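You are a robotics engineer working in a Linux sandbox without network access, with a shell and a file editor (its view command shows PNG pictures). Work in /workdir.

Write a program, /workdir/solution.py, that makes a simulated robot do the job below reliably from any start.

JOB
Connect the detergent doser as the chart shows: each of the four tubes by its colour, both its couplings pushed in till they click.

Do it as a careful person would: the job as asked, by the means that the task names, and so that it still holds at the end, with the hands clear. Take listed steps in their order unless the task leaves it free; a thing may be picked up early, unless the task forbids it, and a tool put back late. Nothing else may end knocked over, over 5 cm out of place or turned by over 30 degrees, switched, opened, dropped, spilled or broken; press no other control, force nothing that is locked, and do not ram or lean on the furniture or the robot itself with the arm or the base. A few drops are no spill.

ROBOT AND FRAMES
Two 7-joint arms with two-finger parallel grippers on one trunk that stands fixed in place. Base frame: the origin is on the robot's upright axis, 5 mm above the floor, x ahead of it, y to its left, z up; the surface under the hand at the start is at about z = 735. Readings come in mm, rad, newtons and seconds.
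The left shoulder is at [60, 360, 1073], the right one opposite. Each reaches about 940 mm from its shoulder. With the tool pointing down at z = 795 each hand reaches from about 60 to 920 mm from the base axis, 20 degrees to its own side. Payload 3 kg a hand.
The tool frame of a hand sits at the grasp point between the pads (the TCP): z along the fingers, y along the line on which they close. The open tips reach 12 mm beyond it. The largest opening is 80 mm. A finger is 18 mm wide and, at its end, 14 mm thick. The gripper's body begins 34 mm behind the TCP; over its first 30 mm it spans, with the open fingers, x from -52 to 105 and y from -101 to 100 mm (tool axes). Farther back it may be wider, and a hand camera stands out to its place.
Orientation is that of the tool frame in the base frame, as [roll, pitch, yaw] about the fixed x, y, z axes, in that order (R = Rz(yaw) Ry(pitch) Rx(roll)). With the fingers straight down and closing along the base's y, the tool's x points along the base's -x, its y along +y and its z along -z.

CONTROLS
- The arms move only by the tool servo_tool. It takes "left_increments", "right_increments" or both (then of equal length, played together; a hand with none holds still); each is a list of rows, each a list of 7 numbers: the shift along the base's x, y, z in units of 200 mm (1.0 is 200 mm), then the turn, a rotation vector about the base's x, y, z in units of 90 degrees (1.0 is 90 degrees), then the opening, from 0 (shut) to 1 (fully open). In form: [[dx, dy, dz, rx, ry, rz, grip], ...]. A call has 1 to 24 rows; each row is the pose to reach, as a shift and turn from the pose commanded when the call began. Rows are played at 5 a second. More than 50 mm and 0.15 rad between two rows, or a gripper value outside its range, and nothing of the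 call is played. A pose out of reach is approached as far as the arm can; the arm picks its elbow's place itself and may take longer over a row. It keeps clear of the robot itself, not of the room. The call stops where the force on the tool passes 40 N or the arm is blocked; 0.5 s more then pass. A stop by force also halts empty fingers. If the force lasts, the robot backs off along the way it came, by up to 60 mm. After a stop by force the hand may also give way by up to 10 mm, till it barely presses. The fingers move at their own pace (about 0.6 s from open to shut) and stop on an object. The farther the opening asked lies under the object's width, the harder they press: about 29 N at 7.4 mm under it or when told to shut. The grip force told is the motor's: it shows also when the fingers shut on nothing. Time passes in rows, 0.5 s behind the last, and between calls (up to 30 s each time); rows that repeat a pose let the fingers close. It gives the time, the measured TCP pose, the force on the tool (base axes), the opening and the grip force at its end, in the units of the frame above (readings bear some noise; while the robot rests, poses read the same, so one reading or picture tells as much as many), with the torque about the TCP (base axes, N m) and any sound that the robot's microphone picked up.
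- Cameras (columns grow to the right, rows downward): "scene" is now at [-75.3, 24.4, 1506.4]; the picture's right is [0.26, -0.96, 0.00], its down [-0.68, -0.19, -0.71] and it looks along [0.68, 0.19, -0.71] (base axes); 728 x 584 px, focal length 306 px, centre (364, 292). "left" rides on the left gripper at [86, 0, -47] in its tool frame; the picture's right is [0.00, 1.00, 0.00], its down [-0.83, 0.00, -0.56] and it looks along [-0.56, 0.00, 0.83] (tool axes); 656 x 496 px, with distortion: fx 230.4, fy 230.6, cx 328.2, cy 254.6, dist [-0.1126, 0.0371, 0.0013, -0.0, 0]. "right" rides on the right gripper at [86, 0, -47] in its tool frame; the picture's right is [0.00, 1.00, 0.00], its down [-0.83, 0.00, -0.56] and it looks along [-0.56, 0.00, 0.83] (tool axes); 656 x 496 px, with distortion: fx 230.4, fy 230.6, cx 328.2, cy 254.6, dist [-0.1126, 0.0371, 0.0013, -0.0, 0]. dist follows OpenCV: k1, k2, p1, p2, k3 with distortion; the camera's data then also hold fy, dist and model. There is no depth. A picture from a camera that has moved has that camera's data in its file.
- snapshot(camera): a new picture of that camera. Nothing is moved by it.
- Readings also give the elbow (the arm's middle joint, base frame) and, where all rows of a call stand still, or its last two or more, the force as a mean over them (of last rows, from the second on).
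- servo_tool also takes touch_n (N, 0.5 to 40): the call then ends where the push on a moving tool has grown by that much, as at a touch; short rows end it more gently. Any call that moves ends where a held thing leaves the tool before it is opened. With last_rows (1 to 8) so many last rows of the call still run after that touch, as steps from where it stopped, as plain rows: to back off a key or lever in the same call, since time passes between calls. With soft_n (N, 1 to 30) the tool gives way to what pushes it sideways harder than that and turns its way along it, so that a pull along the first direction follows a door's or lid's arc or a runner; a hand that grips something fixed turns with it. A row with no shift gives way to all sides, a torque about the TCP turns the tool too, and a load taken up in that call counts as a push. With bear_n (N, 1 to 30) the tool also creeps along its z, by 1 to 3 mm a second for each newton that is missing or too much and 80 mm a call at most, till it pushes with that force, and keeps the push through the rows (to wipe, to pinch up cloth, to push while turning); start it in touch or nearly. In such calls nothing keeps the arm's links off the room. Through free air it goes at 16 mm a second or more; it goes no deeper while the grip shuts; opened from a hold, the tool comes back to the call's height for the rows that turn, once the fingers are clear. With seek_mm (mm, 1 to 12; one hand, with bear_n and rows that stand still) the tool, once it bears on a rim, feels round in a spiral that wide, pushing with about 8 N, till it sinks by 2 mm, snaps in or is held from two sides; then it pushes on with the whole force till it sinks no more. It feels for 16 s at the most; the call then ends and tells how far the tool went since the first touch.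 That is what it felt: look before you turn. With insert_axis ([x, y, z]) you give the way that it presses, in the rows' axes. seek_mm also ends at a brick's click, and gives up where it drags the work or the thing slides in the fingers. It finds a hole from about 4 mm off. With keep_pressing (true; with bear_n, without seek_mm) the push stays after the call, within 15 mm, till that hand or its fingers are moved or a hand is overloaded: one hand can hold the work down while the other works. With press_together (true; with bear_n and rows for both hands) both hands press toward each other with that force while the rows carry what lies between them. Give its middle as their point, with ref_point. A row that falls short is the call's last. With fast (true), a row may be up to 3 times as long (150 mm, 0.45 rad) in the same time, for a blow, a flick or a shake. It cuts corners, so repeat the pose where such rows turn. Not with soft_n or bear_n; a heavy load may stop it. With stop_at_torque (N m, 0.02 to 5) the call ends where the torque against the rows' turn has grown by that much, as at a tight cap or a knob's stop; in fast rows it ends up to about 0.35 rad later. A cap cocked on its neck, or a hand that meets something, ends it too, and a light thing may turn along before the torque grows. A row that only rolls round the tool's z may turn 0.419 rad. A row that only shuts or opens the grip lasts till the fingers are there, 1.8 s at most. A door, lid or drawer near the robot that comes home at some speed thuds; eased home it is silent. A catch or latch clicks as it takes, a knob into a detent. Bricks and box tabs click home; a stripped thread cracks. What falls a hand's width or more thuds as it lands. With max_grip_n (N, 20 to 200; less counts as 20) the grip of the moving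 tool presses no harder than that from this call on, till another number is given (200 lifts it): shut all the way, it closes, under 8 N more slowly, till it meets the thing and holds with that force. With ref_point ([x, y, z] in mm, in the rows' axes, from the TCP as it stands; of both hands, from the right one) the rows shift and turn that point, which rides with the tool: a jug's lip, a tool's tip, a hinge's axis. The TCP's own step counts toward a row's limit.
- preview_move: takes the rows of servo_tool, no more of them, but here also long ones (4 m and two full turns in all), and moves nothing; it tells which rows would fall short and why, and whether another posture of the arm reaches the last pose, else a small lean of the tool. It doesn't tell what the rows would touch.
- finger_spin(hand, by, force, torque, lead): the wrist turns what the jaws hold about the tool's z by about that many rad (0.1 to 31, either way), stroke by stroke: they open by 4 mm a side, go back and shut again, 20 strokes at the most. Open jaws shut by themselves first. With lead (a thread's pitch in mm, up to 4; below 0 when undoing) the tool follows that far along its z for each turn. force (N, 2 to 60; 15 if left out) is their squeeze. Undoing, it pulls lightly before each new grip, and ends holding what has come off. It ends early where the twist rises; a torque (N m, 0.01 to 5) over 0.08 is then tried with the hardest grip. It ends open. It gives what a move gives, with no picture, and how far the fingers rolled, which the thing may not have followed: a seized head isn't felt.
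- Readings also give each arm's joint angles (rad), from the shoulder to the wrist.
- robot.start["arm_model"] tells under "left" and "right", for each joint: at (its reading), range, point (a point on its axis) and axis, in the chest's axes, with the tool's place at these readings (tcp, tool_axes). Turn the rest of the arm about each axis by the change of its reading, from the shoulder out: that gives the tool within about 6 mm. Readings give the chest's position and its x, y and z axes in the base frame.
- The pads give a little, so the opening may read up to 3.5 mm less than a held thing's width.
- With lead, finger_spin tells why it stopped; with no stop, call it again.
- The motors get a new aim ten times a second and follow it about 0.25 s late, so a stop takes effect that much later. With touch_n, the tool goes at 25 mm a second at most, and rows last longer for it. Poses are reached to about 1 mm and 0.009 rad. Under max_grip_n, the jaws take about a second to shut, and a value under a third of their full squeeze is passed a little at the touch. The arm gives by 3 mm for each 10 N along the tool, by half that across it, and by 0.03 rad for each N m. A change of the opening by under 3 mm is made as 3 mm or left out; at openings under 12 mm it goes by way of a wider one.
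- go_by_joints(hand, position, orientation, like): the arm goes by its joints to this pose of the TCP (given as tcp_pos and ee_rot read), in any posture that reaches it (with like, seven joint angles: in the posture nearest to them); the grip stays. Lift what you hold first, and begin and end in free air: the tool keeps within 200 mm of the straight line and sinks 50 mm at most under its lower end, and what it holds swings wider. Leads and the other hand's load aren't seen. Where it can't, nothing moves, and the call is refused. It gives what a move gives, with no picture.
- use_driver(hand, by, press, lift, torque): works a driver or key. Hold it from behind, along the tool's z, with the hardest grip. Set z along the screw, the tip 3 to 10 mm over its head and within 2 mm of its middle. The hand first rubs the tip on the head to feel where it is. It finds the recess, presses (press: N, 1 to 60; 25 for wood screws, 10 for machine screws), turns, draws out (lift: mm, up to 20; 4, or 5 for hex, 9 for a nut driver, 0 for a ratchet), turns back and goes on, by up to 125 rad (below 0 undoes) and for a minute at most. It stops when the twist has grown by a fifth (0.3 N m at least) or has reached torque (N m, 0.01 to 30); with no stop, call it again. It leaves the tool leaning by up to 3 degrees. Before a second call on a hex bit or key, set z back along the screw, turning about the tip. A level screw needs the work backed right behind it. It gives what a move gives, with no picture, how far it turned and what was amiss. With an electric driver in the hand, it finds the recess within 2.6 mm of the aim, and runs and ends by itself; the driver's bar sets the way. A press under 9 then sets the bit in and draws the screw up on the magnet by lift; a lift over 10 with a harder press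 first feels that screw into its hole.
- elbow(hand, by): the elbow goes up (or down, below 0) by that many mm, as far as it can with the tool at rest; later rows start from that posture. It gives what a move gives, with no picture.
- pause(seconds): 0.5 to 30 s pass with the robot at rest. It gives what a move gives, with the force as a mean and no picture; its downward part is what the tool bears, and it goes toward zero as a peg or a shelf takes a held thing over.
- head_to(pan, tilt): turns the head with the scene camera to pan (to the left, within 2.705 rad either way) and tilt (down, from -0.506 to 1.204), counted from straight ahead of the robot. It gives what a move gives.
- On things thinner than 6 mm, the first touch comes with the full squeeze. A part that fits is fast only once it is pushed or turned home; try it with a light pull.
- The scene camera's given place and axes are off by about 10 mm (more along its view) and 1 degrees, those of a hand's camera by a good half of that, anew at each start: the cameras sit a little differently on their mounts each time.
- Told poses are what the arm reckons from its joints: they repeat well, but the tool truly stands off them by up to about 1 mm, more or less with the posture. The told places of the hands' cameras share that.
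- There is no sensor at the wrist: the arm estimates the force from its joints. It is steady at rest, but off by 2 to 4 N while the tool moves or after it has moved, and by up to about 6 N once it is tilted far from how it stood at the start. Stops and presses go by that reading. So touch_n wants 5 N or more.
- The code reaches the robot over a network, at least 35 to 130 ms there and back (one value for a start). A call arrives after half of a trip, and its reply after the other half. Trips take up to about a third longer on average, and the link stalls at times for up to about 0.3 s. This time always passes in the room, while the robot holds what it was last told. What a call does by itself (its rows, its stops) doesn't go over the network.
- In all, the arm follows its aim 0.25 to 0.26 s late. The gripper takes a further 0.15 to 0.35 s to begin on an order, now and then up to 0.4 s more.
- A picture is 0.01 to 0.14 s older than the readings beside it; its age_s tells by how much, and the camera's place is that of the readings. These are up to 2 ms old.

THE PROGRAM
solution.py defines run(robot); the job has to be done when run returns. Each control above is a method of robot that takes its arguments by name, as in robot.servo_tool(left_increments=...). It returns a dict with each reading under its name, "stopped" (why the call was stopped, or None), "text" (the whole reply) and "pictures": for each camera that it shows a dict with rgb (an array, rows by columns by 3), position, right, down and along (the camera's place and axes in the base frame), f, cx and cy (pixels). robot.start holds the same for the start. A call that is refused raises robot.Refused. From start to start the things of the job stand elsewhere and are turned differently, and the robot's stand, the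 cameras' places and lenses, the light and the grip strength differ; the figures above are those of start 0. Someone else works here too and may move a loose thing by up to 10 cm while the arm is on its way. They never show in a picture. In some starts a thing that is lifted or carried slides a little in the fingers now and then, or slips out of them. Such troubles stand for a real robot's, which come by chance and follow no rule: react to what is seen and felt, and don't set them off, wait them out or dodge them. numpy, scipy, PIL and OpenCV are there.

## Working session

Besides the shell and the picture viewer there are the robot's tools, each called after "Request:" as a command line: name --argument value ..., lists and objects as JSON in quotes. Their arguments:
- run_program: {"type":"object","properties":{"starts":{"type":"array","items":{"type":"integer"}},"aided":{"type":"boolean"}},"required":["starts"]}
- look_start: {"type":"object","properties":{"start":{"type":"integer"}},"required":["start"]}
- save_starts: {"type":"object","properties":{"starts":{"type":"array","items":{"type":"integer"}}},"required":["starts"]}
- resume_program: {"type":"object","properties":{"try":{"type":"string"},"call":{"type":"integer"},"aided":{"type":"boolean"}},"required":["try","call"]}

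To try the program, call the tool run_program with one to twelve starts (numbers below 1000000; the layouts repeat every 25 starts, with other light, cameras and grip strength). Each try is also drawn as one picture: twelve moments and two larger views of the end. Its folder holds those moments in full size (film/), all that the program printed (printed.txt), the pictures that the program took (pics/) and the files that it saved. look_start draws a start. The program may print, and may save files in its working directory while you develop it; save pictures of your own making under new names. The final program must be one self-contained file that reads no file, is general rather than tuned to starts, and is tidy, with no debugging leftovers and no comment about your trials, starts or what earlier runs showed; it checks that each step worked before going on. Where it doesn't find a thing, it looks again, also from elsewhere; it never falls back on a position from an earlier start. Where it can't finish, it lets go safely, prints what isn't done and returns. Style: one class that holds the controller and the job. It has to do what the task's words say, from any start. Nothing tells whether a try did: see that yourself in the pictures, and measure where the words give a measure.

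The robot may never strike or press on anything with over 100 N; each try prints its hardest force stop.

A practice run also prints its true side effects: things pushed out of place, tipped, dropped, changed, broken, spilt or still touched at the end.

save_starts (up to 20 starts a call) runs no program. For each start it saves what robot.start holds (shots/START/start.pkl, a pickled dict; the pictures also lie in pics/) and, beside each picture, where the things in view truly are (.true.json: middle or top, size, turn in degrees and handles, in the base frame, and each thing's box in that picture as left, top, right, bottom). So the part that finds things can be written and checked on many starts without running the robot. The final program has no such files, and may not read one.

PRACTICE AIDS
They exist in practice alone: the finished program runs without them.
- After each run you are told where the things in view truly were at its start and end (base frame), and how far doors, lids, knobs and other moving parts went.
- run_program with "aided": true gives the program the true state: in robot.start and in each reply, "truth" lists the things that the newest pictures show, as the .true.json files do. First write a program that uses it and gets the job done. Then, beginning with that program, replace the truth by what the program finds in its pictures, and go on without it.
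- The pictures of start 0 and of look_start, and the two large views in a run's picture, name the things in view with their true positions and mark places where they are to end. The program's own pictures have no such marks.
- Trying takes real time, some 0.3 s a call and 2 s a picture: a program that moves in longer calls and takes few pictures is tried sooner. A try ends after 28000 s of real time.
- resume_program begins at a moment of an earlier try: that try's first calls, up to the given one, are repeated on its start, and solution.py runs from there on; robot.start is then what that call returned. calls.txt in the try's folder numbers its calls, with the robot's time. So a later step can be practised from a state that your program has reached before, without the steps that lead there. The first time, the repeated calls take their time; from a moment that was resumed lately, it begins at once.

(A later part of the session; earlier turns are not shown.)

View /workdir/pics/a.png

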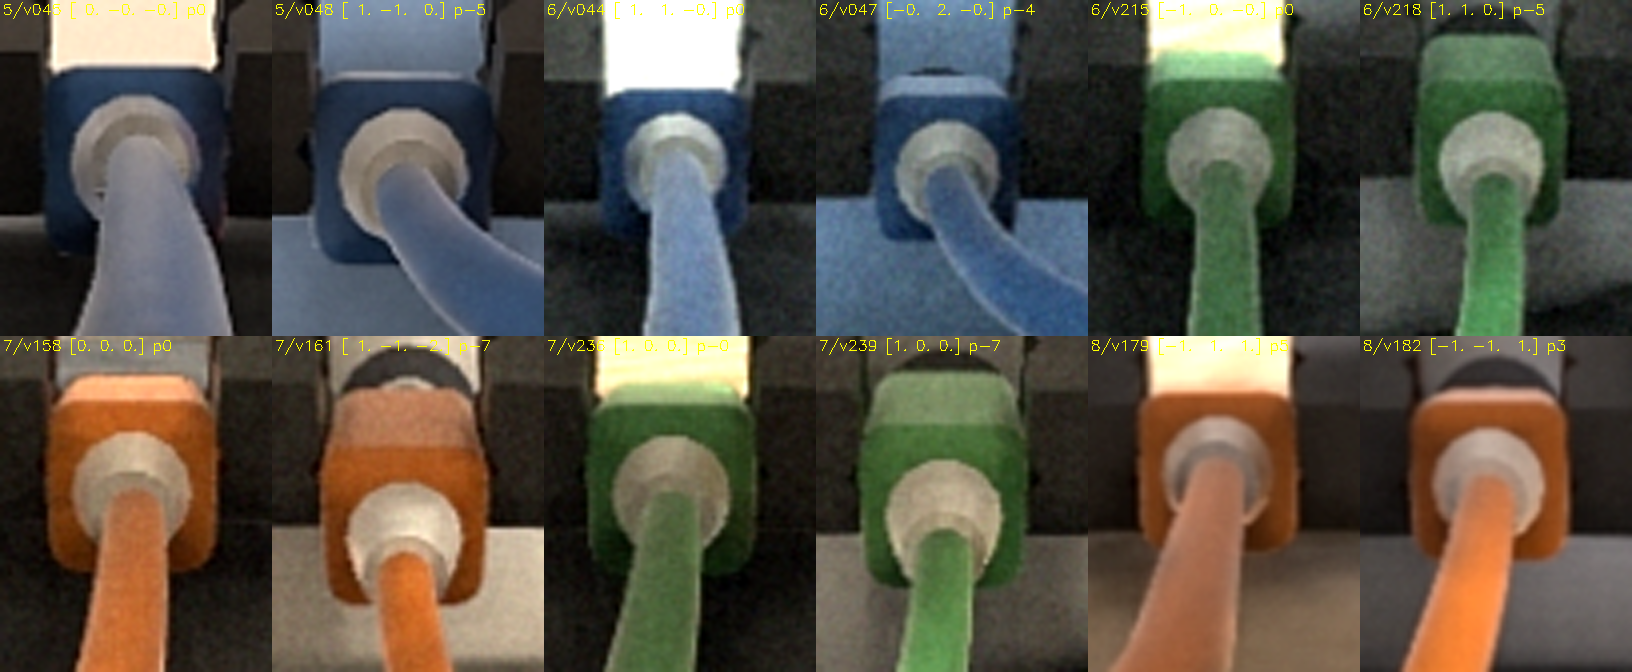

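```bash
cd /workdir && wc -l src/*.py && cat src/a_head.py src/d_job.py
```

```text
  118 src/a_head.py
  248 src/b_kin.py
  299 src/c_vis.py
  318 src/d_job.py
  983 total
"""Connects the four tubes of the detergent doser as its chart shows.

Lengths are in mm and poses are 4x4 matrices. Most of them are in the board frame: its origin is
on the mat under the middle of the pump's front face, x points into the ports, y left and z up.
A coupling's frame sits in the middle of its coloured body, with x along its nose.
"""
import itertools

import cv2
import numpy as np
from scipy.optimize import least_squares
from scipy.spatial.transform import Rotation

HANDS = ("left", "right")
HUES = {"orange": 26, "green": 120, "blue": 217, "pink": 341}

# The doser.
PORT_NAMES = ("DETERGENT", "SOFTENER", "PUMP 1 IN", "PUMP 1 OUT", "PUMP 2 IN", "PUMP 2 OUT", "WASH", "RINSE")
DETERGENT, SOFTENER, IN_1, OUT_1, IN_2, OUT_2, WASH, RINSE = range(8)
PLUGGING_ORDER = (DETERGENT, IN_2, SOFTENER, IN_1, OUT_2, RINSE, OUT_1, WASH)
PORTS = np.array([[0, 265, 42], [0, 165, 42], [0, 67, 42], [0, 27, 42],
                  [0, -27, 42], [0, -67, 42], [25, -192, 42], [25, -248, 42]], float)
# Low and high corners of the canisters and their caps, pump, pump heads, inlet block, pipe and chart.
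FIXTURES = np.array([[[0, 225, 0], [85, 305, 122]], [[20, 243, 0], [65, 287, 142]],
                     [[0, 125, 0], [85, 205, 122]], [[20, 143, 0], [65, 187, 142]],
                     [[0, -95, 0], [85, 95, 93]], [[16, -78, 0], [75, 78, 109]],
                     [[25, -282, 0], [85, -158, 78]], [[42, -301, 0], [68, -139, 55]],
                     [[85, -325, 0], [260, 355, 55]], [[125, -325, 0], [260, 135, 130]],
                     [[165, -325, 0], [260, 135, 270]]], float)
BOARD_FRONT, BOARD_RIGHT, BOARD_LEFT, BOARD_THICKNESS = -239, -325, 355, 9
CHART_ROW, CHART_SLOPE = (185, 160), 30
NOMINAL_MAT_HEIGHT = 748

# A coupling.
BODY_HALF_LENGTH, BODY_HALF_WIDTH, NOSE_LENGTH, TAIL_LENGTH = 14, 8, 13, 10
TUBE_RADIUS, TUBE_SPAN = 3, 415

# The hand.
FULL_OPENING, TIP_REACH, FINGER_HALF_WIDTH, FINGER_THICKNESS = 80, 12.2, 9, 14
CARRY_HEIGHT, HOVER_HEIGHT, PICK_OPENING, RELEASE_OPENING = 58, 95, 30, 26
RAISED_POSTURE, REACHING_POSTURE = (0.3, -0.1, 0, 2.3, 0, 0.9, 0), (0.4, 0.5, 0, 2.3, 0, 0.6, 0)


def pose(position=(0, 0, 0), yaw=0.0, pitch=0.0, roll=0.0):
    """A pose from a position and angles in degrees."""
    result = np.eye(4)
    result[:3, :3] = Rotation.from_euler("xyz", [roll, pitch, yaw], degrees=True).as_matrix()
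    result[:3, 3] = position
    return result


def tool_pose(position, yaw=0.0, tilt=0.0, roll=0.0):
    """A TCP pose with the fingers down, tipped by tilt toward the heading yaw."""
    return pose(position, yaw, roll=roll) @ pose(pitch=180 - tilt)


def transform(frame, points):
    return np.asarray(points, float) @ frame[:3, :3].T + frame[:3, 3]


def heading(frame):
    return float(np.degrees(np.arctan2(frame[1, 0], frame[0, 0])))


def wrap(degrees):
    return (degrees + 180) % 360 - 180


def ramp(value, low, high):
    return np.clip((value - low) / (high - low), 0, 1)


def offset(start, goal):
    """The shift and the rotation vector that lead from one pose to another."""
    return goal[:3, 3] - start[:3, 3], Rotation.from_matrix(goal[:3, :3] @ start[:3, :3].T).as_rotvec()


def subdivide(poses, step, turn):
    """The poses after the first, filled in so that none is over step mm or turn rad from the last."""
    result = []
    for start, goal in zip(poses, poses[1:]):
        shift, spin = offset(start, goal)
        count = int(np.ceil(max(np.linalg.norm(shift) / step, np.linalg.norm(spin) / turn, 1)))
        for share in np.arange(1, count + 1) / count:
            between = pose(start[:3, 3] + share * shift)
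            between[:3, :3] = Rotation.from_rotvec(share * spin).as_matrix() @ start[:3, :3]
            result.append(between)
    return result


def lattice(*axes):
    return np.stack(np.meshgrid(*axes, indexing="ij"), -1).astype(float)


class DoserJob:
    """Holds the arms' controller, the vision and the steps of the job.

    A step that did not work raises RuntimeError; its caller frees the hands and tries again.
    """

    def __init__(self, robot):
        self.robot = robot
        self.state = robot.start
        self.chest = pose(robot.start["chest position"])
        self.opening = {hand: FULL_OPENING for hand in HANDS}
        self.aim = {hand: self.measured(hand) for hand in HANDS}
        self.board = {hand: np.eye(4) for hand in HANDS}
        self.mount = {hand: np.eye(4) for hand in HANDS}
        self.balance = {hand: np.ones(3) for hand in HANDS}
        self.parked = {hand: False for hand in HANDS}
        self.held = {hand: None for hand in HANDS}
        self.random = np.random.default_rng(0)
        self.chart = None
        self.entered = set()
        self.plugged = set()
        self.sounds = ""
        self.fumbles = 0

    def survey(self, y, x=-95):
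        """A picture from above a place in front of the doser, or None if no hand gets there."""
        stand = [tool_pose((x, min(y, 190), 200), tilt=-10)]
        hand = self.easier_hand(stand, FULL_OPENING)[0]
        return self.look(hand) if hand and self.take_turn(hand, stand) else None

    def find(self, colour, side, near):
        """The loose coupling of a colour that lies farthest to one side (1 left, -1 right)."""
        loose = sum(self.chart[port] == colour and port not in self.plugged for port in range(len(PORTS)))
        row = sorted((170, -20, -220, -450), key=lambda y: abs(y - near))
        found = []
        for x, y in itertools.product((-95, -230, -30), row):
            view = self.survey(y, x)
            for frame in self.loose_couplings(view, colour) if view else []:
                if loose == 1 or side * frame[1, 0] > 0.5:
                    return frame
                if all(np.linalg.norm(frame[:3, 3] - known[:3, 3]) > 25 for known in found):
                    found.append(frame)
            if len(found) >= loose:
                break
        if not found:
            raise RuntimeError(f"no loose {colour} coupling is in sight")
        return max(found, key=lambda frame: side * frame[1, 3])

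    def confirm(self, hand, colour, coupling):
        """Looks at a coupling from close by. Returns its pose, if it is still there."""
        for frame in self.loose_couplings(self.look(hand), colour):
            shift, spin = offset(coupling, frame)
            if np.linalg.norm(shift) < 12 and np.linalg.norm(spin) < 0.25:
                return frame
        raise RuntimeError(f"the {colour} coupling is not where it was seen")

    # ------------------------------------------------------------------ handling couplings

    @staticmethod
    def tip_height(tilt):
        """The TCP's height at which tipped fingers just clear the ground."""
        return TIP_REACH * np.cos(np.radians(tilt)) + FINGER_HALF_WIDTH * abs(np.sin(np.radians(tilt))) + 1.2

    def grip_for(self, port):
        """The TCP in the coupling's frame. A tall canister leaves room for the hand only if that
        is tipped well back and holds the coupling near its tail."""
        tilt, back = (32, 7.5) if port in (DETERGENT, SOFTENER) else (24, 4.5)
        return tool_pose((-back, 0, self.tip_height(tilt) - BODY_HALF_WIDTH), tilt=tilt)

    @staticmethod
    def approach(coupling, grip):
        grasp = coupling @ grip
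        hover = tool_pose((*grasp[:2, 3], HOVER_HEIGHT), heading(grasp) + 180, 5)
        return [hover, pose((0, 0, 30)) @ grasp, grasp]

    @staticmethod
    def retreat(tool):
        """The way off a coupling that has been let go: up out of the fingers' reach, then back."""
        clear = pose((-3, 0, 28)) @ tool
        x, y, z = clear[:3, 3]
        return [clear, pose((min(0, -75 - x), min(0, 220 - y), HOVER_HEIGHT + 20 - z)) @ clear]

    @staticmethod
    def lifted(coupling, height=CARRY_HEIGHT):
        return pose((*transform(coupling, (-10, 0, 0))[:2], height), heading(coupling))

    def in_hand(self, hand):
        return self.tcp(hand) @ np.linalg.inv(self.held[hand])

    def rake(self, colour, coupling):
        """Draws a coupling that cannot be grasped where it lies away from the doser, with shut fingers."""
        across = np.clip(wrap(2 * heading(coupling) + 180) / 2, -30, 30)
        turn = -20 * np.sign(heading(coupling))
        for behind, yaw, tilt in itertools.product((3, 34), (across, 0), (10, 20, 30)):
            x, y, _ = transform(coupling, (-behind, 0, 0))
            down = pose((x, y, 0), yaw) @ tool_pose((23, 0, self.tip_height(tilt) + 1), tilt=tilt)
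            front = FIXTURES[(FIXTURES[:, 0, 1] < y + 60) & (FIXTURES[:, 1, 1] > y - 60), 0, 0].min(initial=85)
            stroke = np.clip(coupling[0, 3] - front + 112, 20, 110)
            end = pose((x - stroke, y, 0), yaw + turn) @ tool_pose((18, 0, self.tip_height(tilt) + 1), tilt=tilt)
            above = pose((0, 0, 50)) @ down
            path = [pose((-25, 0, 35)) @ above, above, down, end, pose((6, 0, 0)) @ end, pose((6, 0, 85)) @ end]
            hand = self.easier_hand(path, 0)[0]
            if hand and self.take_turn(hand, path):
                self.set_fingers(hand, 0)
                self.must_creep(hand, path[1:])
                return
        raise RuntimeError(f"the {colour} coupling is out of the fingers' reach")

    def pick(self, port, grip, route):
        """Grasps the coupling for a port with the hand that can carry it along route(coupling).
        Returns the hand and that route."""
        colour = self.chart[port]

        def whole_path(coupling):
            path = self.approach(coupling, grip) + [frame @ grip for frame in route(coupling)]
            return path + self.retreat(path[-1])

        for _ in range(3):
            coupling = self.find(colour, 1 if port == self.chart.index(colour) else -1, PORTS[port, 1])
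            options = []
            for skew in (0, -8, 8, -16, 16):
                path = whole_path(coupling @ pose(yaw=skew))
                hand, ease = self.easier_hand(path, RELEASE_OPENING)
                if hand and self.hand_clearance(hand, path[:3], PICK_OPENING) > 2.5:
                    options.append((ease - abs(skew) / 60, hand, skew))
                    if ease > 0.7:
                        break
            print(colour, coupling[:3, 3].round(), round(heading(coupling)), [(round(float(o[0]), 2), *o[1:3]) for o in options])  # DEV
            if options and self.fumbles < 2:
                break
            self.fumbles = 0
            self.rake(colour, coupling)
        else:
            raise RuntimeError(f"the {colour} coupling cannot be grasped")
        _, hand, skew = max(options)
        self.fumbles += 1
        if not self.take_turn(hand, whole_path(coupling @ pose(yaw=skew))):
            raise RuntimeError(f"there is no free way to the {colour} coupling")
        coupling = self.confirm(hand, colour, coupling) @ pose(yaw=skew)
        self.grasp(hand, coupling, grip)
        self.fumbles = 0
        return hand, route(coupling)

    def grasp(self, hand, coupling, grip):
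        """Shuts the fingers on a coupling; higher up, if they catch a tube that lies beside it."""
        _, above, aim = self.approach(coupling, grip)
        self.must_creep(hand, [above], opening=PICK_OPENING)
        self.creep(hand, [aim], touch=9, step=5)
        if self.tcp(hand)[2, 3] - aim[2, 3] > 2 * TUBE_RADIUS + 1:
            raise RuntimeError("something is in the fingers' way")
        gap = self.set_fingers(hand, 0)
        if gap > 2 * BODY_HALF_WIDTH + 1:
            self.set_fingers(hand, PICK_OPENING)
            self.move(hand, [pose((0, 0, 2 * TUBE_RADIUS - 1)) @ aim])
            gap = self.set_fingers(hand, 0)
        if not -2.5 < gap - 2 * BODY_HALF_WIDTH <= 1:
            self.set_fingers(hand, PICK_OPENING)
            raise RuntimeError(f"the fingers shut to {gap} mm, which is not a coupling's width")
        self.held[hand] = pose((0, 0, self.tcp(hand)[2, 3] - aim[2, 3])) @ grip

    def carry(self, hand, frames):
        self.must_creep(hand, [frame @ self.held[hand] for frame in frames], rest=1)
        if self.state[f"{hand}_finger_gap"] < 2 * BODY_HALF_WIDTH - 3:
            raise RuntimeError("the coupling slipped out of the fingers")

    def let_go(self, hand):
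        self.set_fingers(hand, RELEASE_OPENING)
        self.held[hand] = None
        clear, away = self.retreat(self.tcp(hand))
        self.creep(hand, [clear])
        self.move(hand, [away], step=10)

    def lay_down(self, hand, x, y, yaw):
        self.creep(hand, [self.lying((x, y, yaw)) @ self.held[hand]], touch=9, step=5)
        self.let_go(hand)

    def free_hand(self, hand):
        """Lays down what a hand still holds and raises it clear of the tubes."""
        if self.held[hand] is not None and self.state[f"{hand}_finger_gap"] > 2:
            frame = self.in_hand(hand)
            x, y = min(frame[0, 3], -65), min(frame[1, 3], 230)
            self.creep(hand, [pose((x - frame[0, 3], 0, 0)) @ self.tcp(hand)])
            self.lay_down(hand, x, y, heading(frame))
        elif self.held[hand] is not None or self.tcp(hand)[2, 3] < HOVER_HEIGHT - 10:
            self.let_go(hand)

    # ------------------------------------------------------------------ plugging in

    @staticmethod
    def seat(port, gap=0.0):
        """A coupling's pose gap mm short of home. Beside the wall or the pump it is rolled, to lean the hand away."""
        return pose(PORTS[port] - [BODY_HALF_LENGTH + gap, 0, 0], roll={DETERGENT: 22, WASH: 12}.get(port, 0))

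    @staticmethod
    def nod(pitch, pivot):
        """Turns a coupling nose down about a point on its axis."""
        return pose((pivot, 0, 0), pitch=pitch) @ pose((-pivot, 0, 0))

    def gap(self, hand, port):
        return self.seat(port)[0, 3] - self.in_hand(hand)[0, 3]

    def allow_for_tail(self, hand, rise):
        """A tail that shows too high means that its tube held the coupling nose down on the mat."""
        pitch = np.degrees(np.arcsin(max(rise - 0.5, 0) / (2 * BODY_HALF_LENGTH)))
        lay = pose((-pitch / 3, 0, min(rise, 0))) @ self.nod(pitch, BODY_HALF_LENGTH)
        self.held[hand] = np.linalg.inv(lay) @ self.held[hand]

    def enter(self, hand, port):
        """Feeds the nose into the port, feeling for the hole only if it meets the rim."""
        self.creep(hand, [self.seat(port, gap) @ self.held[hand] for gap in (NOSE_LENGTH + 4, 6)], touch=14, step=2.5)
        if self.gap(hand, port) > NOSE_LENGTH - 3:
            self.carry(hand, [self.seat(port, self.gap(hand, port) + 3)])
            self.move(hand, [], rest=2, bear_n=12, seek_mm=6, insert_axis=self.board[hand][:3, 0].tolist())
            shift = transform(np.linalg.inv(self.seat(port)), self.in_hand(hand)[:3, 3])
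            print("seek", shift, self.state["stopped"])  # DEV
            self.held[hand] = pose(shift * [0, 1, 1]) @ self.held[hand]
        if self.gap(hand, port) > NOSE_LENGTH - 3:
            raise RuntimeError(f"the coupling's nose did not find {PORT_NAMES[port]}")

    def push_home(self, hand, port):
        """Pushes until the coupling clicks: straight at first, then rocking it in case it is cocked."""
        beyond = 2
        for force, pitch in ((0, 0), (22, 0), (28, 0), (28, -3), (28, -6), (28, -10), (28, 0), (28, 3), (32, 0)):
            if "snap" in self.sounds:
                break
            if force:
                beyond += np.clip((force - np.linalg.norm(self.state[f"{hand}_force"])) / 3.5, -2, 2.5)
            frame = self.seat(port, -min(beyond, 14)) @ pose((0, 0, -0.1 * beyond))
            frame = frame @ self.nod(pitch, BODY_HALF_LENGTH + NOSE_LENGTH / 2)
            if self.move(hand, [frame @ self.held[hand]], step=2, turn=0.03, rest=1):
                break
        self.move(hand, [self.tcp(hand)])
        print(PORT_NAMES[port], hand, self.sounds.strip(), force, pitch, self.in_hand(hand)[:3, 3] - self.seat(port)[:3, 3])  # DEV
        return "snap" in self.sounds

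    def route_to(self, port, coupling):
        """The poses that lead a coupling from the mat to its port. One whose tube is not yet tied at
        the far end and runs past the port is first drawn out, so that the tube stays clear of the ports."""
        up = self.lifted(coupling)
        x, y, _ = PORTS[port]
        pull = 80 if port == IN_2 and SOFTENER not in self.plugged and coupling[1, 0] < -0.7 else 0
        drawn = [pose((0, -pull, 0)) @ up] if pull else []
        turned = pose((min(x - 80, (up[0, 3] - 80) / 2), min(220, (up[1, 3] - pull + y) / 2), CARRY_HEIGHT))
        return [up, *drawn, turned, pose((0, 0, 12)) @ self.seat(port, 55), self.seat(port, NOSE_LENGTH + 12),
                self.seat(port)]

    def bring(self, port):
        """Brings the port's coupling into its mouth. Returns the hand that holds it."""
        colour = self.chart[port]
        hand, route = self.pick(port, self.grip_for(port), lambda coupling: self.route_to(port, coupling))
        grasped = self.back_face(self.look(hand), colour, self.in_hand(hand))
        self.carry(hand, route[:-1])
        arrived = self.back_face(self.look(hand), colour, self.in_hand(hand))
        print("   back face", grasped, arrived)  # DEV
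        if arrived is None or np.any(np.abs(arrived - (0 if grasped is None else grasped)) > (8, 7 if grasped is None else 2)):
            raise RuntimeError(f"the {colour} coupling has shifted in the fingers")
        self.allow_for_tail(hand, arrived[1])
        self.sounds = ""
        self.enter(hand, port)
        return hand

    def retake(self, port):
        """Grasps a coupling that sits in its port without having clicked. Returns the hand."""
        coupling, grip = self.seat(port, 5), self.grip_for(port)
        path = self.retreat(coupling @ grip)[::-1] + [self.seat(port) @ grip]
        hand = self.easier_hand(path, RELEASE_OPENING)[0]
        if not (hand and self.take_turn(hand, path)):
            raise RuntimeError(f"there is no free way to {PORT_NAMES[port]}")
        self.sounds = ""
        self.grasp(hand, coupling, grip)
        return hand

    # ------------------------------------------------------------------ the job

    def connect(self, port):
        """A coupling that is in but has not clicked is left there: pulling it would drag its unit along."""
        view = self.survey(PORTS[port, 1]) if port in self.entered else None
        hand = self.retake(port) if view and self.shows_coupling(view, port) else self.bring(port)
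        self.entered.add(port)
        if self.push_home(hand, port):
            self.plugged.add(port)
        self.let_go(hand)
        if port not in self.plugged:
            raise RuntimeError(f"{PORT_NAMES[port]} did not click")

    def draw_aside(self, port):
        """Slides a port's tube along its length to the right, so that the others are not laid over it."""
        x, y = BOARD_FRONT + 70, PORTS[OUT_2, 1] - TUBE_SPAN - 40
        hand, route = self.pick(port, self.grip_for(port), lambda coupling: [
            self.lifted(coupling, 35), pose((x, y, 35), -90), self.lying((x, y + 12, -90))])
        self.carry(hand, route[:-1])
        self.lay_down(hand, x, y + 12, -90)

    def inspect(self):
        """Looks at every port and strikes off those that hold no coupling of their colour."""
        for ports in ((WASH, RINSE), (IN_1, OUT_1, IN_2, OUT_2), (DETERGENT, SOFTENER)):
            doubtful = self.plugged.intersection(ports)
            for x in (-95, -50):
                view = doubtful and self.survey(PORTS[list(ports), 1].mean(), x)
                doubtful = {port for port in doubtful if not (view and self.shows_coupling(view, port))}
            self.plugged -= doubtful

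    def get_bearings(self):
        self.locate_board()
        views = self.calibrate("right")
        self.board["left"] = self.board["right"]
        views += self.calibrate("left")
        self.chart = self.read_chart(views)
        if self.chart is None:
            raise RuntimeError("the chart cannot be read")

    def attempt(self, step, *arguments, tries=3):
        """Runs a step until it works, freeing the hands before each new try."""
        for _ in range(tries):
            try:
                for hand in HANDS:
                    self.free_hand(hand)
                step(*arguments)
                return True
            except (RuntimeError, self.robot.Refused) as trouble:
                print(f"Setback: {trouble}")
        return False

    def run(self):
        if self.attempt(self.get_bearings):
            self.attempt(self.connect, DETERGENT, tries=8)
            self.attempt(self.draw_aside, RINSE)
            for _ in range(3):
                for port in PLUGGING_ORDER:
                    if port not in self.plugged:
                        self.attempt(self.connect, port, tries=6)
                self.attempt(self.inspect)
                if len(self.plugged) == len(PORTS):
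                    break
        for hand in HANDS:
            self.attempt(self.park, hand)
        missing = [name for port, name in enumerate(PORT_NAMES) if port not in self.plugged]
        print(f"Not connected: {', '.join(missing)}." if missing else "All eight couplings clicked in as the chart shows.")


def run(robot):
    DoserJob(robot).run()
```

```bash
cd /workdir && cat src/b_kin.py; cat dev/build.sh; ls dev runs
```

```text
    # ------------------------------------------------------------------ arm model

    def joints(self, hand):
        return np.array(self.state[f"{hand}_joint angles"], float)

    def measured(self, hand):
        roll, pitch, yaw = np.degrees(self.state[f"{hand}_ee_rot"])
        return pose(self.state[f"{hand}_tcp_pos"], yaw, pitch, roll)

    def tcp(self, hand):
        return np.linalg.inv(self.board[hand]) @ self.measured(hand)

    def forward(self, hand, postures):
        """TCP poses, joint points and joint axes of a batch of postures."""
        model = self.robot.start["arm_model"][hand]
        frame = np.tile(np.linalg.inv(self.board[hand]) @ self.chest, (len(postures), 1, 1))
        link = np.tile(np.eye(4), (len(postures), 1, 1))
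        points, axes = [], []
        for point, axis, angle in zip(model["point"], model["axis"], (postures - model["at"]).T):
            axis = np.array(axis) / np.linalg.norm(axis)
            points.append(frame[:, :3, :3] @ point + frame[:, :3, 3])
            axes.append(frame[:, :3, :3] @ axis)
            cross, angle = np.cross(np.eye(3), axis), angle[:, None, None]
            link[:, :3, :3] = np.eye(3) + np.sin(angle) * cross + (1 - np.cos(angle)) * (cross @ cross)
            link[:, :3, 3] = point - link[:, :3, :3] @ point
            frame = frame @ link
        tool = np.eye(4)
        tool[:3, :3], tool[:3, 3] = np.transpose(model["tool_axes"]), model["tcp"]
        return frame @ tool, np.stack(points, 1), np.stack(axes, 1)

    def joint_step(self, hand, postures, goal):
        """The least joint motion toward a pose, which is how the arm follows rows, and the miss."""
        tools, points, axes = self.forward(hand, postures)
        spin = Rotation.from_matrix(goal[:3, :3] @ tools[:, :3, :3].transpose(0, 2, 1)).as_rotvec()
        error = np.hstack([(goal[:3, 3] - tools[:, :3, 3]) / 1000, spin])
        columns = np.concatenate([np.cross(axes, tools[:, None, :3, 3] - points) / 1000, axes], 2)
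        square = columns.transpose(0, 2, 1) @ columns + 2e-5 * np.eye(6)
        return (columns @ np.linalg.solve(square, error[..., None]))[..., 0], np.abs(error).max(1)

    @staticmethod
    def hand_spheres(opening):
        """The gripper with its fingers, front block and camera as rows of x, y, z, radius."""
        edges = [side * (opening / 2 + out) for side in (-1, 1) for out in (0, FINGER_THICKNESS)]
        parts = [lattice([-FINGER_HALF_WIDTH, FINGER_HALF_WIDTH], edges, [TIP_REACH, -15], [0]),
                 lattice([-11, 11], np.linspace(-90, 90, 9), [-45, -68, -90], [11]),
                 lattice([-52, -29], [-18, 0, 18], [-48, -66, -84], [0]),
                 lattice([88], [-8, 8], [-69], [17]),
                 lattice([0], [0], [-140, -190, -240], [52])]
        return np.vstack([part.reshape(-1, 4) for part in parts])

    def arm_spheres(self, hand, postures):
        """Centres and radii of spheres round the links from the elbow to the wrist."""
        _, points, axes = self.forward(hand, postures)
        upper, elbow, wrist = points[:, 2], points[:, 3], points[:, 4]
        mirror = -1 if hand == "left" else 1
        along, bulge = mirror * axes[:, 4], mirror * axes[:, 5]
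        centres = [upper, elbow + 55 * axes[:, 3], elbow - 55 * axes[:, 3], wrist - 270 * along,
                   wrist - 180 * along + 30 * bulge, wrist - 90 * along + 70 * bulge, wrist + 80 * bulge, wrist]
        return np.stack(centres, 1), np.array([60, 62, 62, 62, 60, 45, 52, 60])

    def whole_arm_spheres(self, hand, postures):
        centres, radii = self.arm_spheres(hand, postures)
        tools = self.forward(hand, postures)[0]
        lumps = np.array([[0, -60, -50], [0, 60, -50], [60, 0, -60], [0, 0, -40], [0, 0, -140], [0, 0, -235]])
        lumps = lumps @ tools[:, :3, :3].transpose(0, 2, 1) + tools[:, None, :3, 3]
        return np.concatenate([centres, lumps], 1), np.r_[radii, [58] * 6]

    def room_clearance(self, hand, centres, radii):
        """How far spheres stay from the doser and from wherever a wall may stand on the left."""
        beyond = np.maximum(FIXTURES[:, 0] - centres[..., None, :], centres[..., None, :] - FIXTURES[:, 1])
        fixtures = (np.linalg.norm(np.maximum(beyond, 0), axis=-1) + np.minimum(beyond.max(-1), 0)).min(-1)
        shoulder = self.robot.start["arm_model"]["left"]["point"][0]
        free = transform(np.linalg.inv(self.board[hand]) @ self.chest, np.add(shoulder, [0, 140, 0]))
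        corner = BOARD_FRONT if free[1] < BOARD_LEFT else 300
        wall = np.interp(centres[..., 0], [free[0], corner], [free[1], BOARD_LEFT]) - centres[..., 1]
        return (np.minimum(fixtures, wall) - radii).min(-1)

    def hand_clearance(self, hand, poses, opening):
        spheres = self.hand_spheres(opening)
        centres = np.array([transform(tool, spheres[:, :3]) for tool in poses])
        return self.room_clearance(hand, centres, spheres[:, 3]).min()

    def arm_clearance(self, hand, postures, alone=False):
        """How far each posture stays from the room, the bench and, unless alone, the other arm."""
        centres, radii = self.arm_spheres(hand, postures)
        room = np.minimum(self.room_clearance(hand, centres, radii), (centres[..., 2] - radii).min(1) - 20)
        if alone:
            return room
        other = self.other(hand)
        centres, radii = self.whole_arm_spheres(hand, postures)
        theirs, their_radii = self.whole_arm_spheres(other, self.joints(other)[None])
        apart = np.linalg.norm(centres[:, :, None] - theirs[0], axis=-1) - radii[:, None] - their_radii
        return np.minimum(room, apart.min((1, 2)) - 15)

    @staticmethod
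    def other(hand):
        return HANDS[1 - HANDS.index(hand)]

    # ------------------------------------------------------------------ planning

    def ease(self, hand, postures, path, alone=False):
        """For each posture at the head of a path, how easily the arm follows it; under 0 it cannot."""
        low, high = np.transpose(self.robot.start["arm_model"][hand]["range"])
        slack = np.full((4, len(postures)), 1.0)
        for goal in [path[0]] + subdivide(path, 25, 0.1):
            before = postures
            for _ in range(3):
                step, miss = self.joint_step(hand, postures, goal)
                postures = postures + np.clip(step, -0.5, 0.5)
            slack = np.minimum(slack, [(np.minimum(postures - low, high - postures).min(1) - 0.02) / 0.3,
                                       (self.arm_clearance(hand, postures, alone) - 5) / 50,
                                       (0.45 - np.abs(postures - before).max(1)) / 0.3,
                                       np.where(miss < 0.003, (postures[:, 3] - 0.65) / 0.4, -1)])
        worst = slack.min(0)
        return np.where(worst > 0, (worst + slack.mean(0)) / 2, worst)

    def leeway(self, hand, postures):
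        """The room to spare in a swing: round the arm, round the hand and above the tubes."""
        spheres = self.hand_spheres(self.opening[hand])
        centres = np.array([transform(tool, spheres[:, :3]) for tool in self.forward(hand, postures)[0]])
        return np.array([self.arm_clearance(hand, postures) - 10,
                         self.room_clearance(hand, centres, spheres[:, 3]) - 25,
                         (centres[..., 2] - spheres[:, 3]).min(1) - 70])

    def postures_for(self, hand, path, alone=False):
        """The postures at the head of a path from which the arm can follow it, and their ease."""
        low, high = np.transpose(self.robot.start["arm_model"][hand]["range"])
        swivel, wrist = self.random.uniform(-1, 1, (2, 90, 1))
        postures = np.vstack([self.joints(hand), np.array(REACHING_POSTURE) + swivel * [1.6, 0, -1.5, 0, 0, 0, 0]
                              + wrist * [0, 0, 0, 0, 2, 0, -2]])
        for _ in range(50):
            step, miss = self.joint_step(hand, postures, path[0])
            step /= np.maximum(1, np.abs(step).max(1, keepdims=True) / 0.3)
            postures = np.clip(postures + step, low + 0.03, high - 0.03)
        postures = postures[miss < 1e-3]
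        ease = self.ease(hand, postures, path, alone) if len(postures) else np.zeros(0)
        return postures[ease > 0], ease[ease > 0]

    def easier_hand(self, path, opening):
        """The hand that follows a path more easily and its ease; (None, 0) if neither can."""
        if self.hand_clearance("left", [path[0]] + subdivide(path, 15, 0.15), opening) < 2:
            return None, 0
        ease = {hand: self.postures_for(hand, path, alone=True)[1].max(initial=0) for hand in HANDS}
        hand = max(HANDS, key=lambda name: ease[name] * (1 if self.parked[name] else 1.15))
        return (hand if ease[hand] else None), ease[hand]

    def way_between(self, hand, start, goal, depth=2):
        """Postures that lead from one to another, bent upward where the straight way is not free."""
        leeway = self.leeway(hand, np.linspace(start, goal, 16))
        needed = np.minimum(leeway[:, [0, -1]].min(1, keepdims=True), 1)
        if np.all(leeway >= needed - 1):
            return [goal]
        if depth == 0:
            return None
        low, high = np.transpose(self.robot.start["arm_model"][hand]["range"])
        middle = (start + goal)[None] / 2
        first, aim, last = self.forward(hand, np.vstack([start, middle, goal]))[0]
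        aim[:3, 3] = (first[:3, 3] + last[:3, 3]) / 2 + np.array([-15, 0, 30]) * depth
        for _ in range(6):
            middle = np.clip(middle + np.clip(self.joint_step(hand, middle, aim)[0], -0.2, 0.2), low + 0.1, high - 0.1)
        if np.any(self.leeway(hand, middle) < needed):
            return None
        there = self.way_between(hand, start, middle[0], depth - 1)
        onward = there and self.way_between(hand, middle[0], goal, depth - 1)
        return onward and there + onward

    def plan(self, hand, path):
        """The postures that lead to the best one for a path, or None."""
        postures, ease = self.postures_for(hand, path)
        now, raised = self.joints(hand), np.array(RAISED_POSTURE)
        effort = 0.05 * np.abs(postures - now).max(1) + 0.04 * np.abs(postures[:, [2, 4]]).sum(1)
        up = self.way_between(hand, now, raised)
        for goal in postures[np.argsort(effort - ease)]:
            way = self.way_between(hand, now, goal)
            if way:
                return way
            down = up and self.way_between(hand, raised, goal)
            if down:
                return up + down
        return None

    # ------------------------------------------------------------------ motion

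    def note(self, hand, reply, aim=None):
        """Takes in a reply; without an aim, or after a stop, the hand is aimed where it stands."""
        self.state = reply
        self.sounds += f" {reply.get('heard', '')}"
        self.aim[hand] = self.measured(hand) if aim is None or reply["stopped"] else aim
        self.parked[hand] = False

    def move(self, hand, poses, opening=None, step=25, turn=0.1, rest=0, **options):
        """Leads the TCP through poses in straight lines. Returns why it stopped early, or None."""
        if opening is not None:
            self.opening[hand] = opening
        goals = subdivide([self.aim[hand]] + [self.board[hand] @ goal for goal in poses], step, turn)
        goals += [goals[-1] if goals else self.aim[hand]] * rest
        for first in range(0, len(goals), 24):
            batch = goals[first:first + 24]
            rows = [np.r_[shift / 200, spin / (np.pi / 2), self.opening[hand] / FULL_OPENING].tolist()
                    for shift, spin in (offset(self.aim[hand], goal) for goal in batch)]
            self.note(hand, self.robot.servo_tool(**{f"{hand}_increments": rows}, **options), batch[-1])
            if self.state["stopped"]:
                return self.state["stopped"]
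        return None

    def creep(self, hand, poses, touch=15, **options):
        """Moves slowly enough to stop at a touch."""
        return self.move(hand, poses, touch_n=touch, **{"step": 10, **options})

    def must_creep(self, hand, poses, **options):
        stopped = self.creep(hand, poses, **options)
        if stopped:
            raise RuntimeError(stopped)

    def set_fingers(self, hand, opening):
        self.move(hand, [], opening=opening, rest=3)
        return self.state[f"{hand}_finger_gap"]

    def swing(self, hand, way):
        """Goes through postures by the joints, in hops short enough to keep to the checked way."""
        for start, goal in zip([self.joints(hand)] + way, way):
            hops = int(np.ceil(np.abs(goal - start).max() / 1.2))
            for posture in np.linspace(start, goal, hops + 1)[1:]:
                aim = self.board[hand] @ self.forward(hand, posture[None])[0][0]
                angles = Rotation.from_matrix(aim[:3, :3]).as_euler("xyz")
                self.note(hand, self.robot.go_by_joints(hand=hand, position=aim[:3, 3].tolist(),
                                                        orientation=angles.tolist(), like=posture.tolist()), aim)
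                if self.state["stopped"]:
                    raise RuntimeError(self.state["stopped"])

    def travel(self, hand, path):
        """Brings an empty hand to the head of a path, in a posture that suits the rest of it."""
        way = self.plan(hand, path)
        if way is not None:
            self.swing(hand, way)
        return way is not None

    def park(self, hand):
        """Draws a hand back in front of its shoulder, out of the other arm's way."""
        if not self.parked[hand]:
            place = (400, 340, 1200) if hand == "left" else (380, -480, 1120)
            self.parked[hand] = self.travel(hand, [np.linalg.inv(self.board[hand]) @ tool_pose(place)])

    def take_turn(self, hand, path):
        """Parks the other hand and brings this one to the head of a path, if there is a way."""
        self.park(self.other(hand))
        return self.travel(hand, path)

#!/bin/bash
# usage: build.sh [devfile]   (no argument: the final program)
cd /workdir; cat src/*.py > clean.py; cp clean.py solution.py; [ -z "$1" ] && grep -v "# DEV$" clean.py > solution.py
if [ -n "$1" ]; then cat dev/log.py >> solution.py; [ "$1" != log ] && cat $1 >> solution.py; fi
python3 -m py_compile solution.py
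dev:
base.py
build.sh
cal0.py
cal1.py
cam.py
case.py
col.py
dry.py
dryall.sh
kin.py
log.py
mont.py
summ.py
t1.py
t2.py
t_hand.py
t_mat.py
t_view.py
tr.sh
truth.py
wall.py
x0.npy

runs:
002_start0
003_start0
004_start0
005_start0
006_start0
007_start1
007_start2
007_start3
007_start9
008_start2
009_start1
009_start4
009_start5
009_start6
009_start7
009_start8
```

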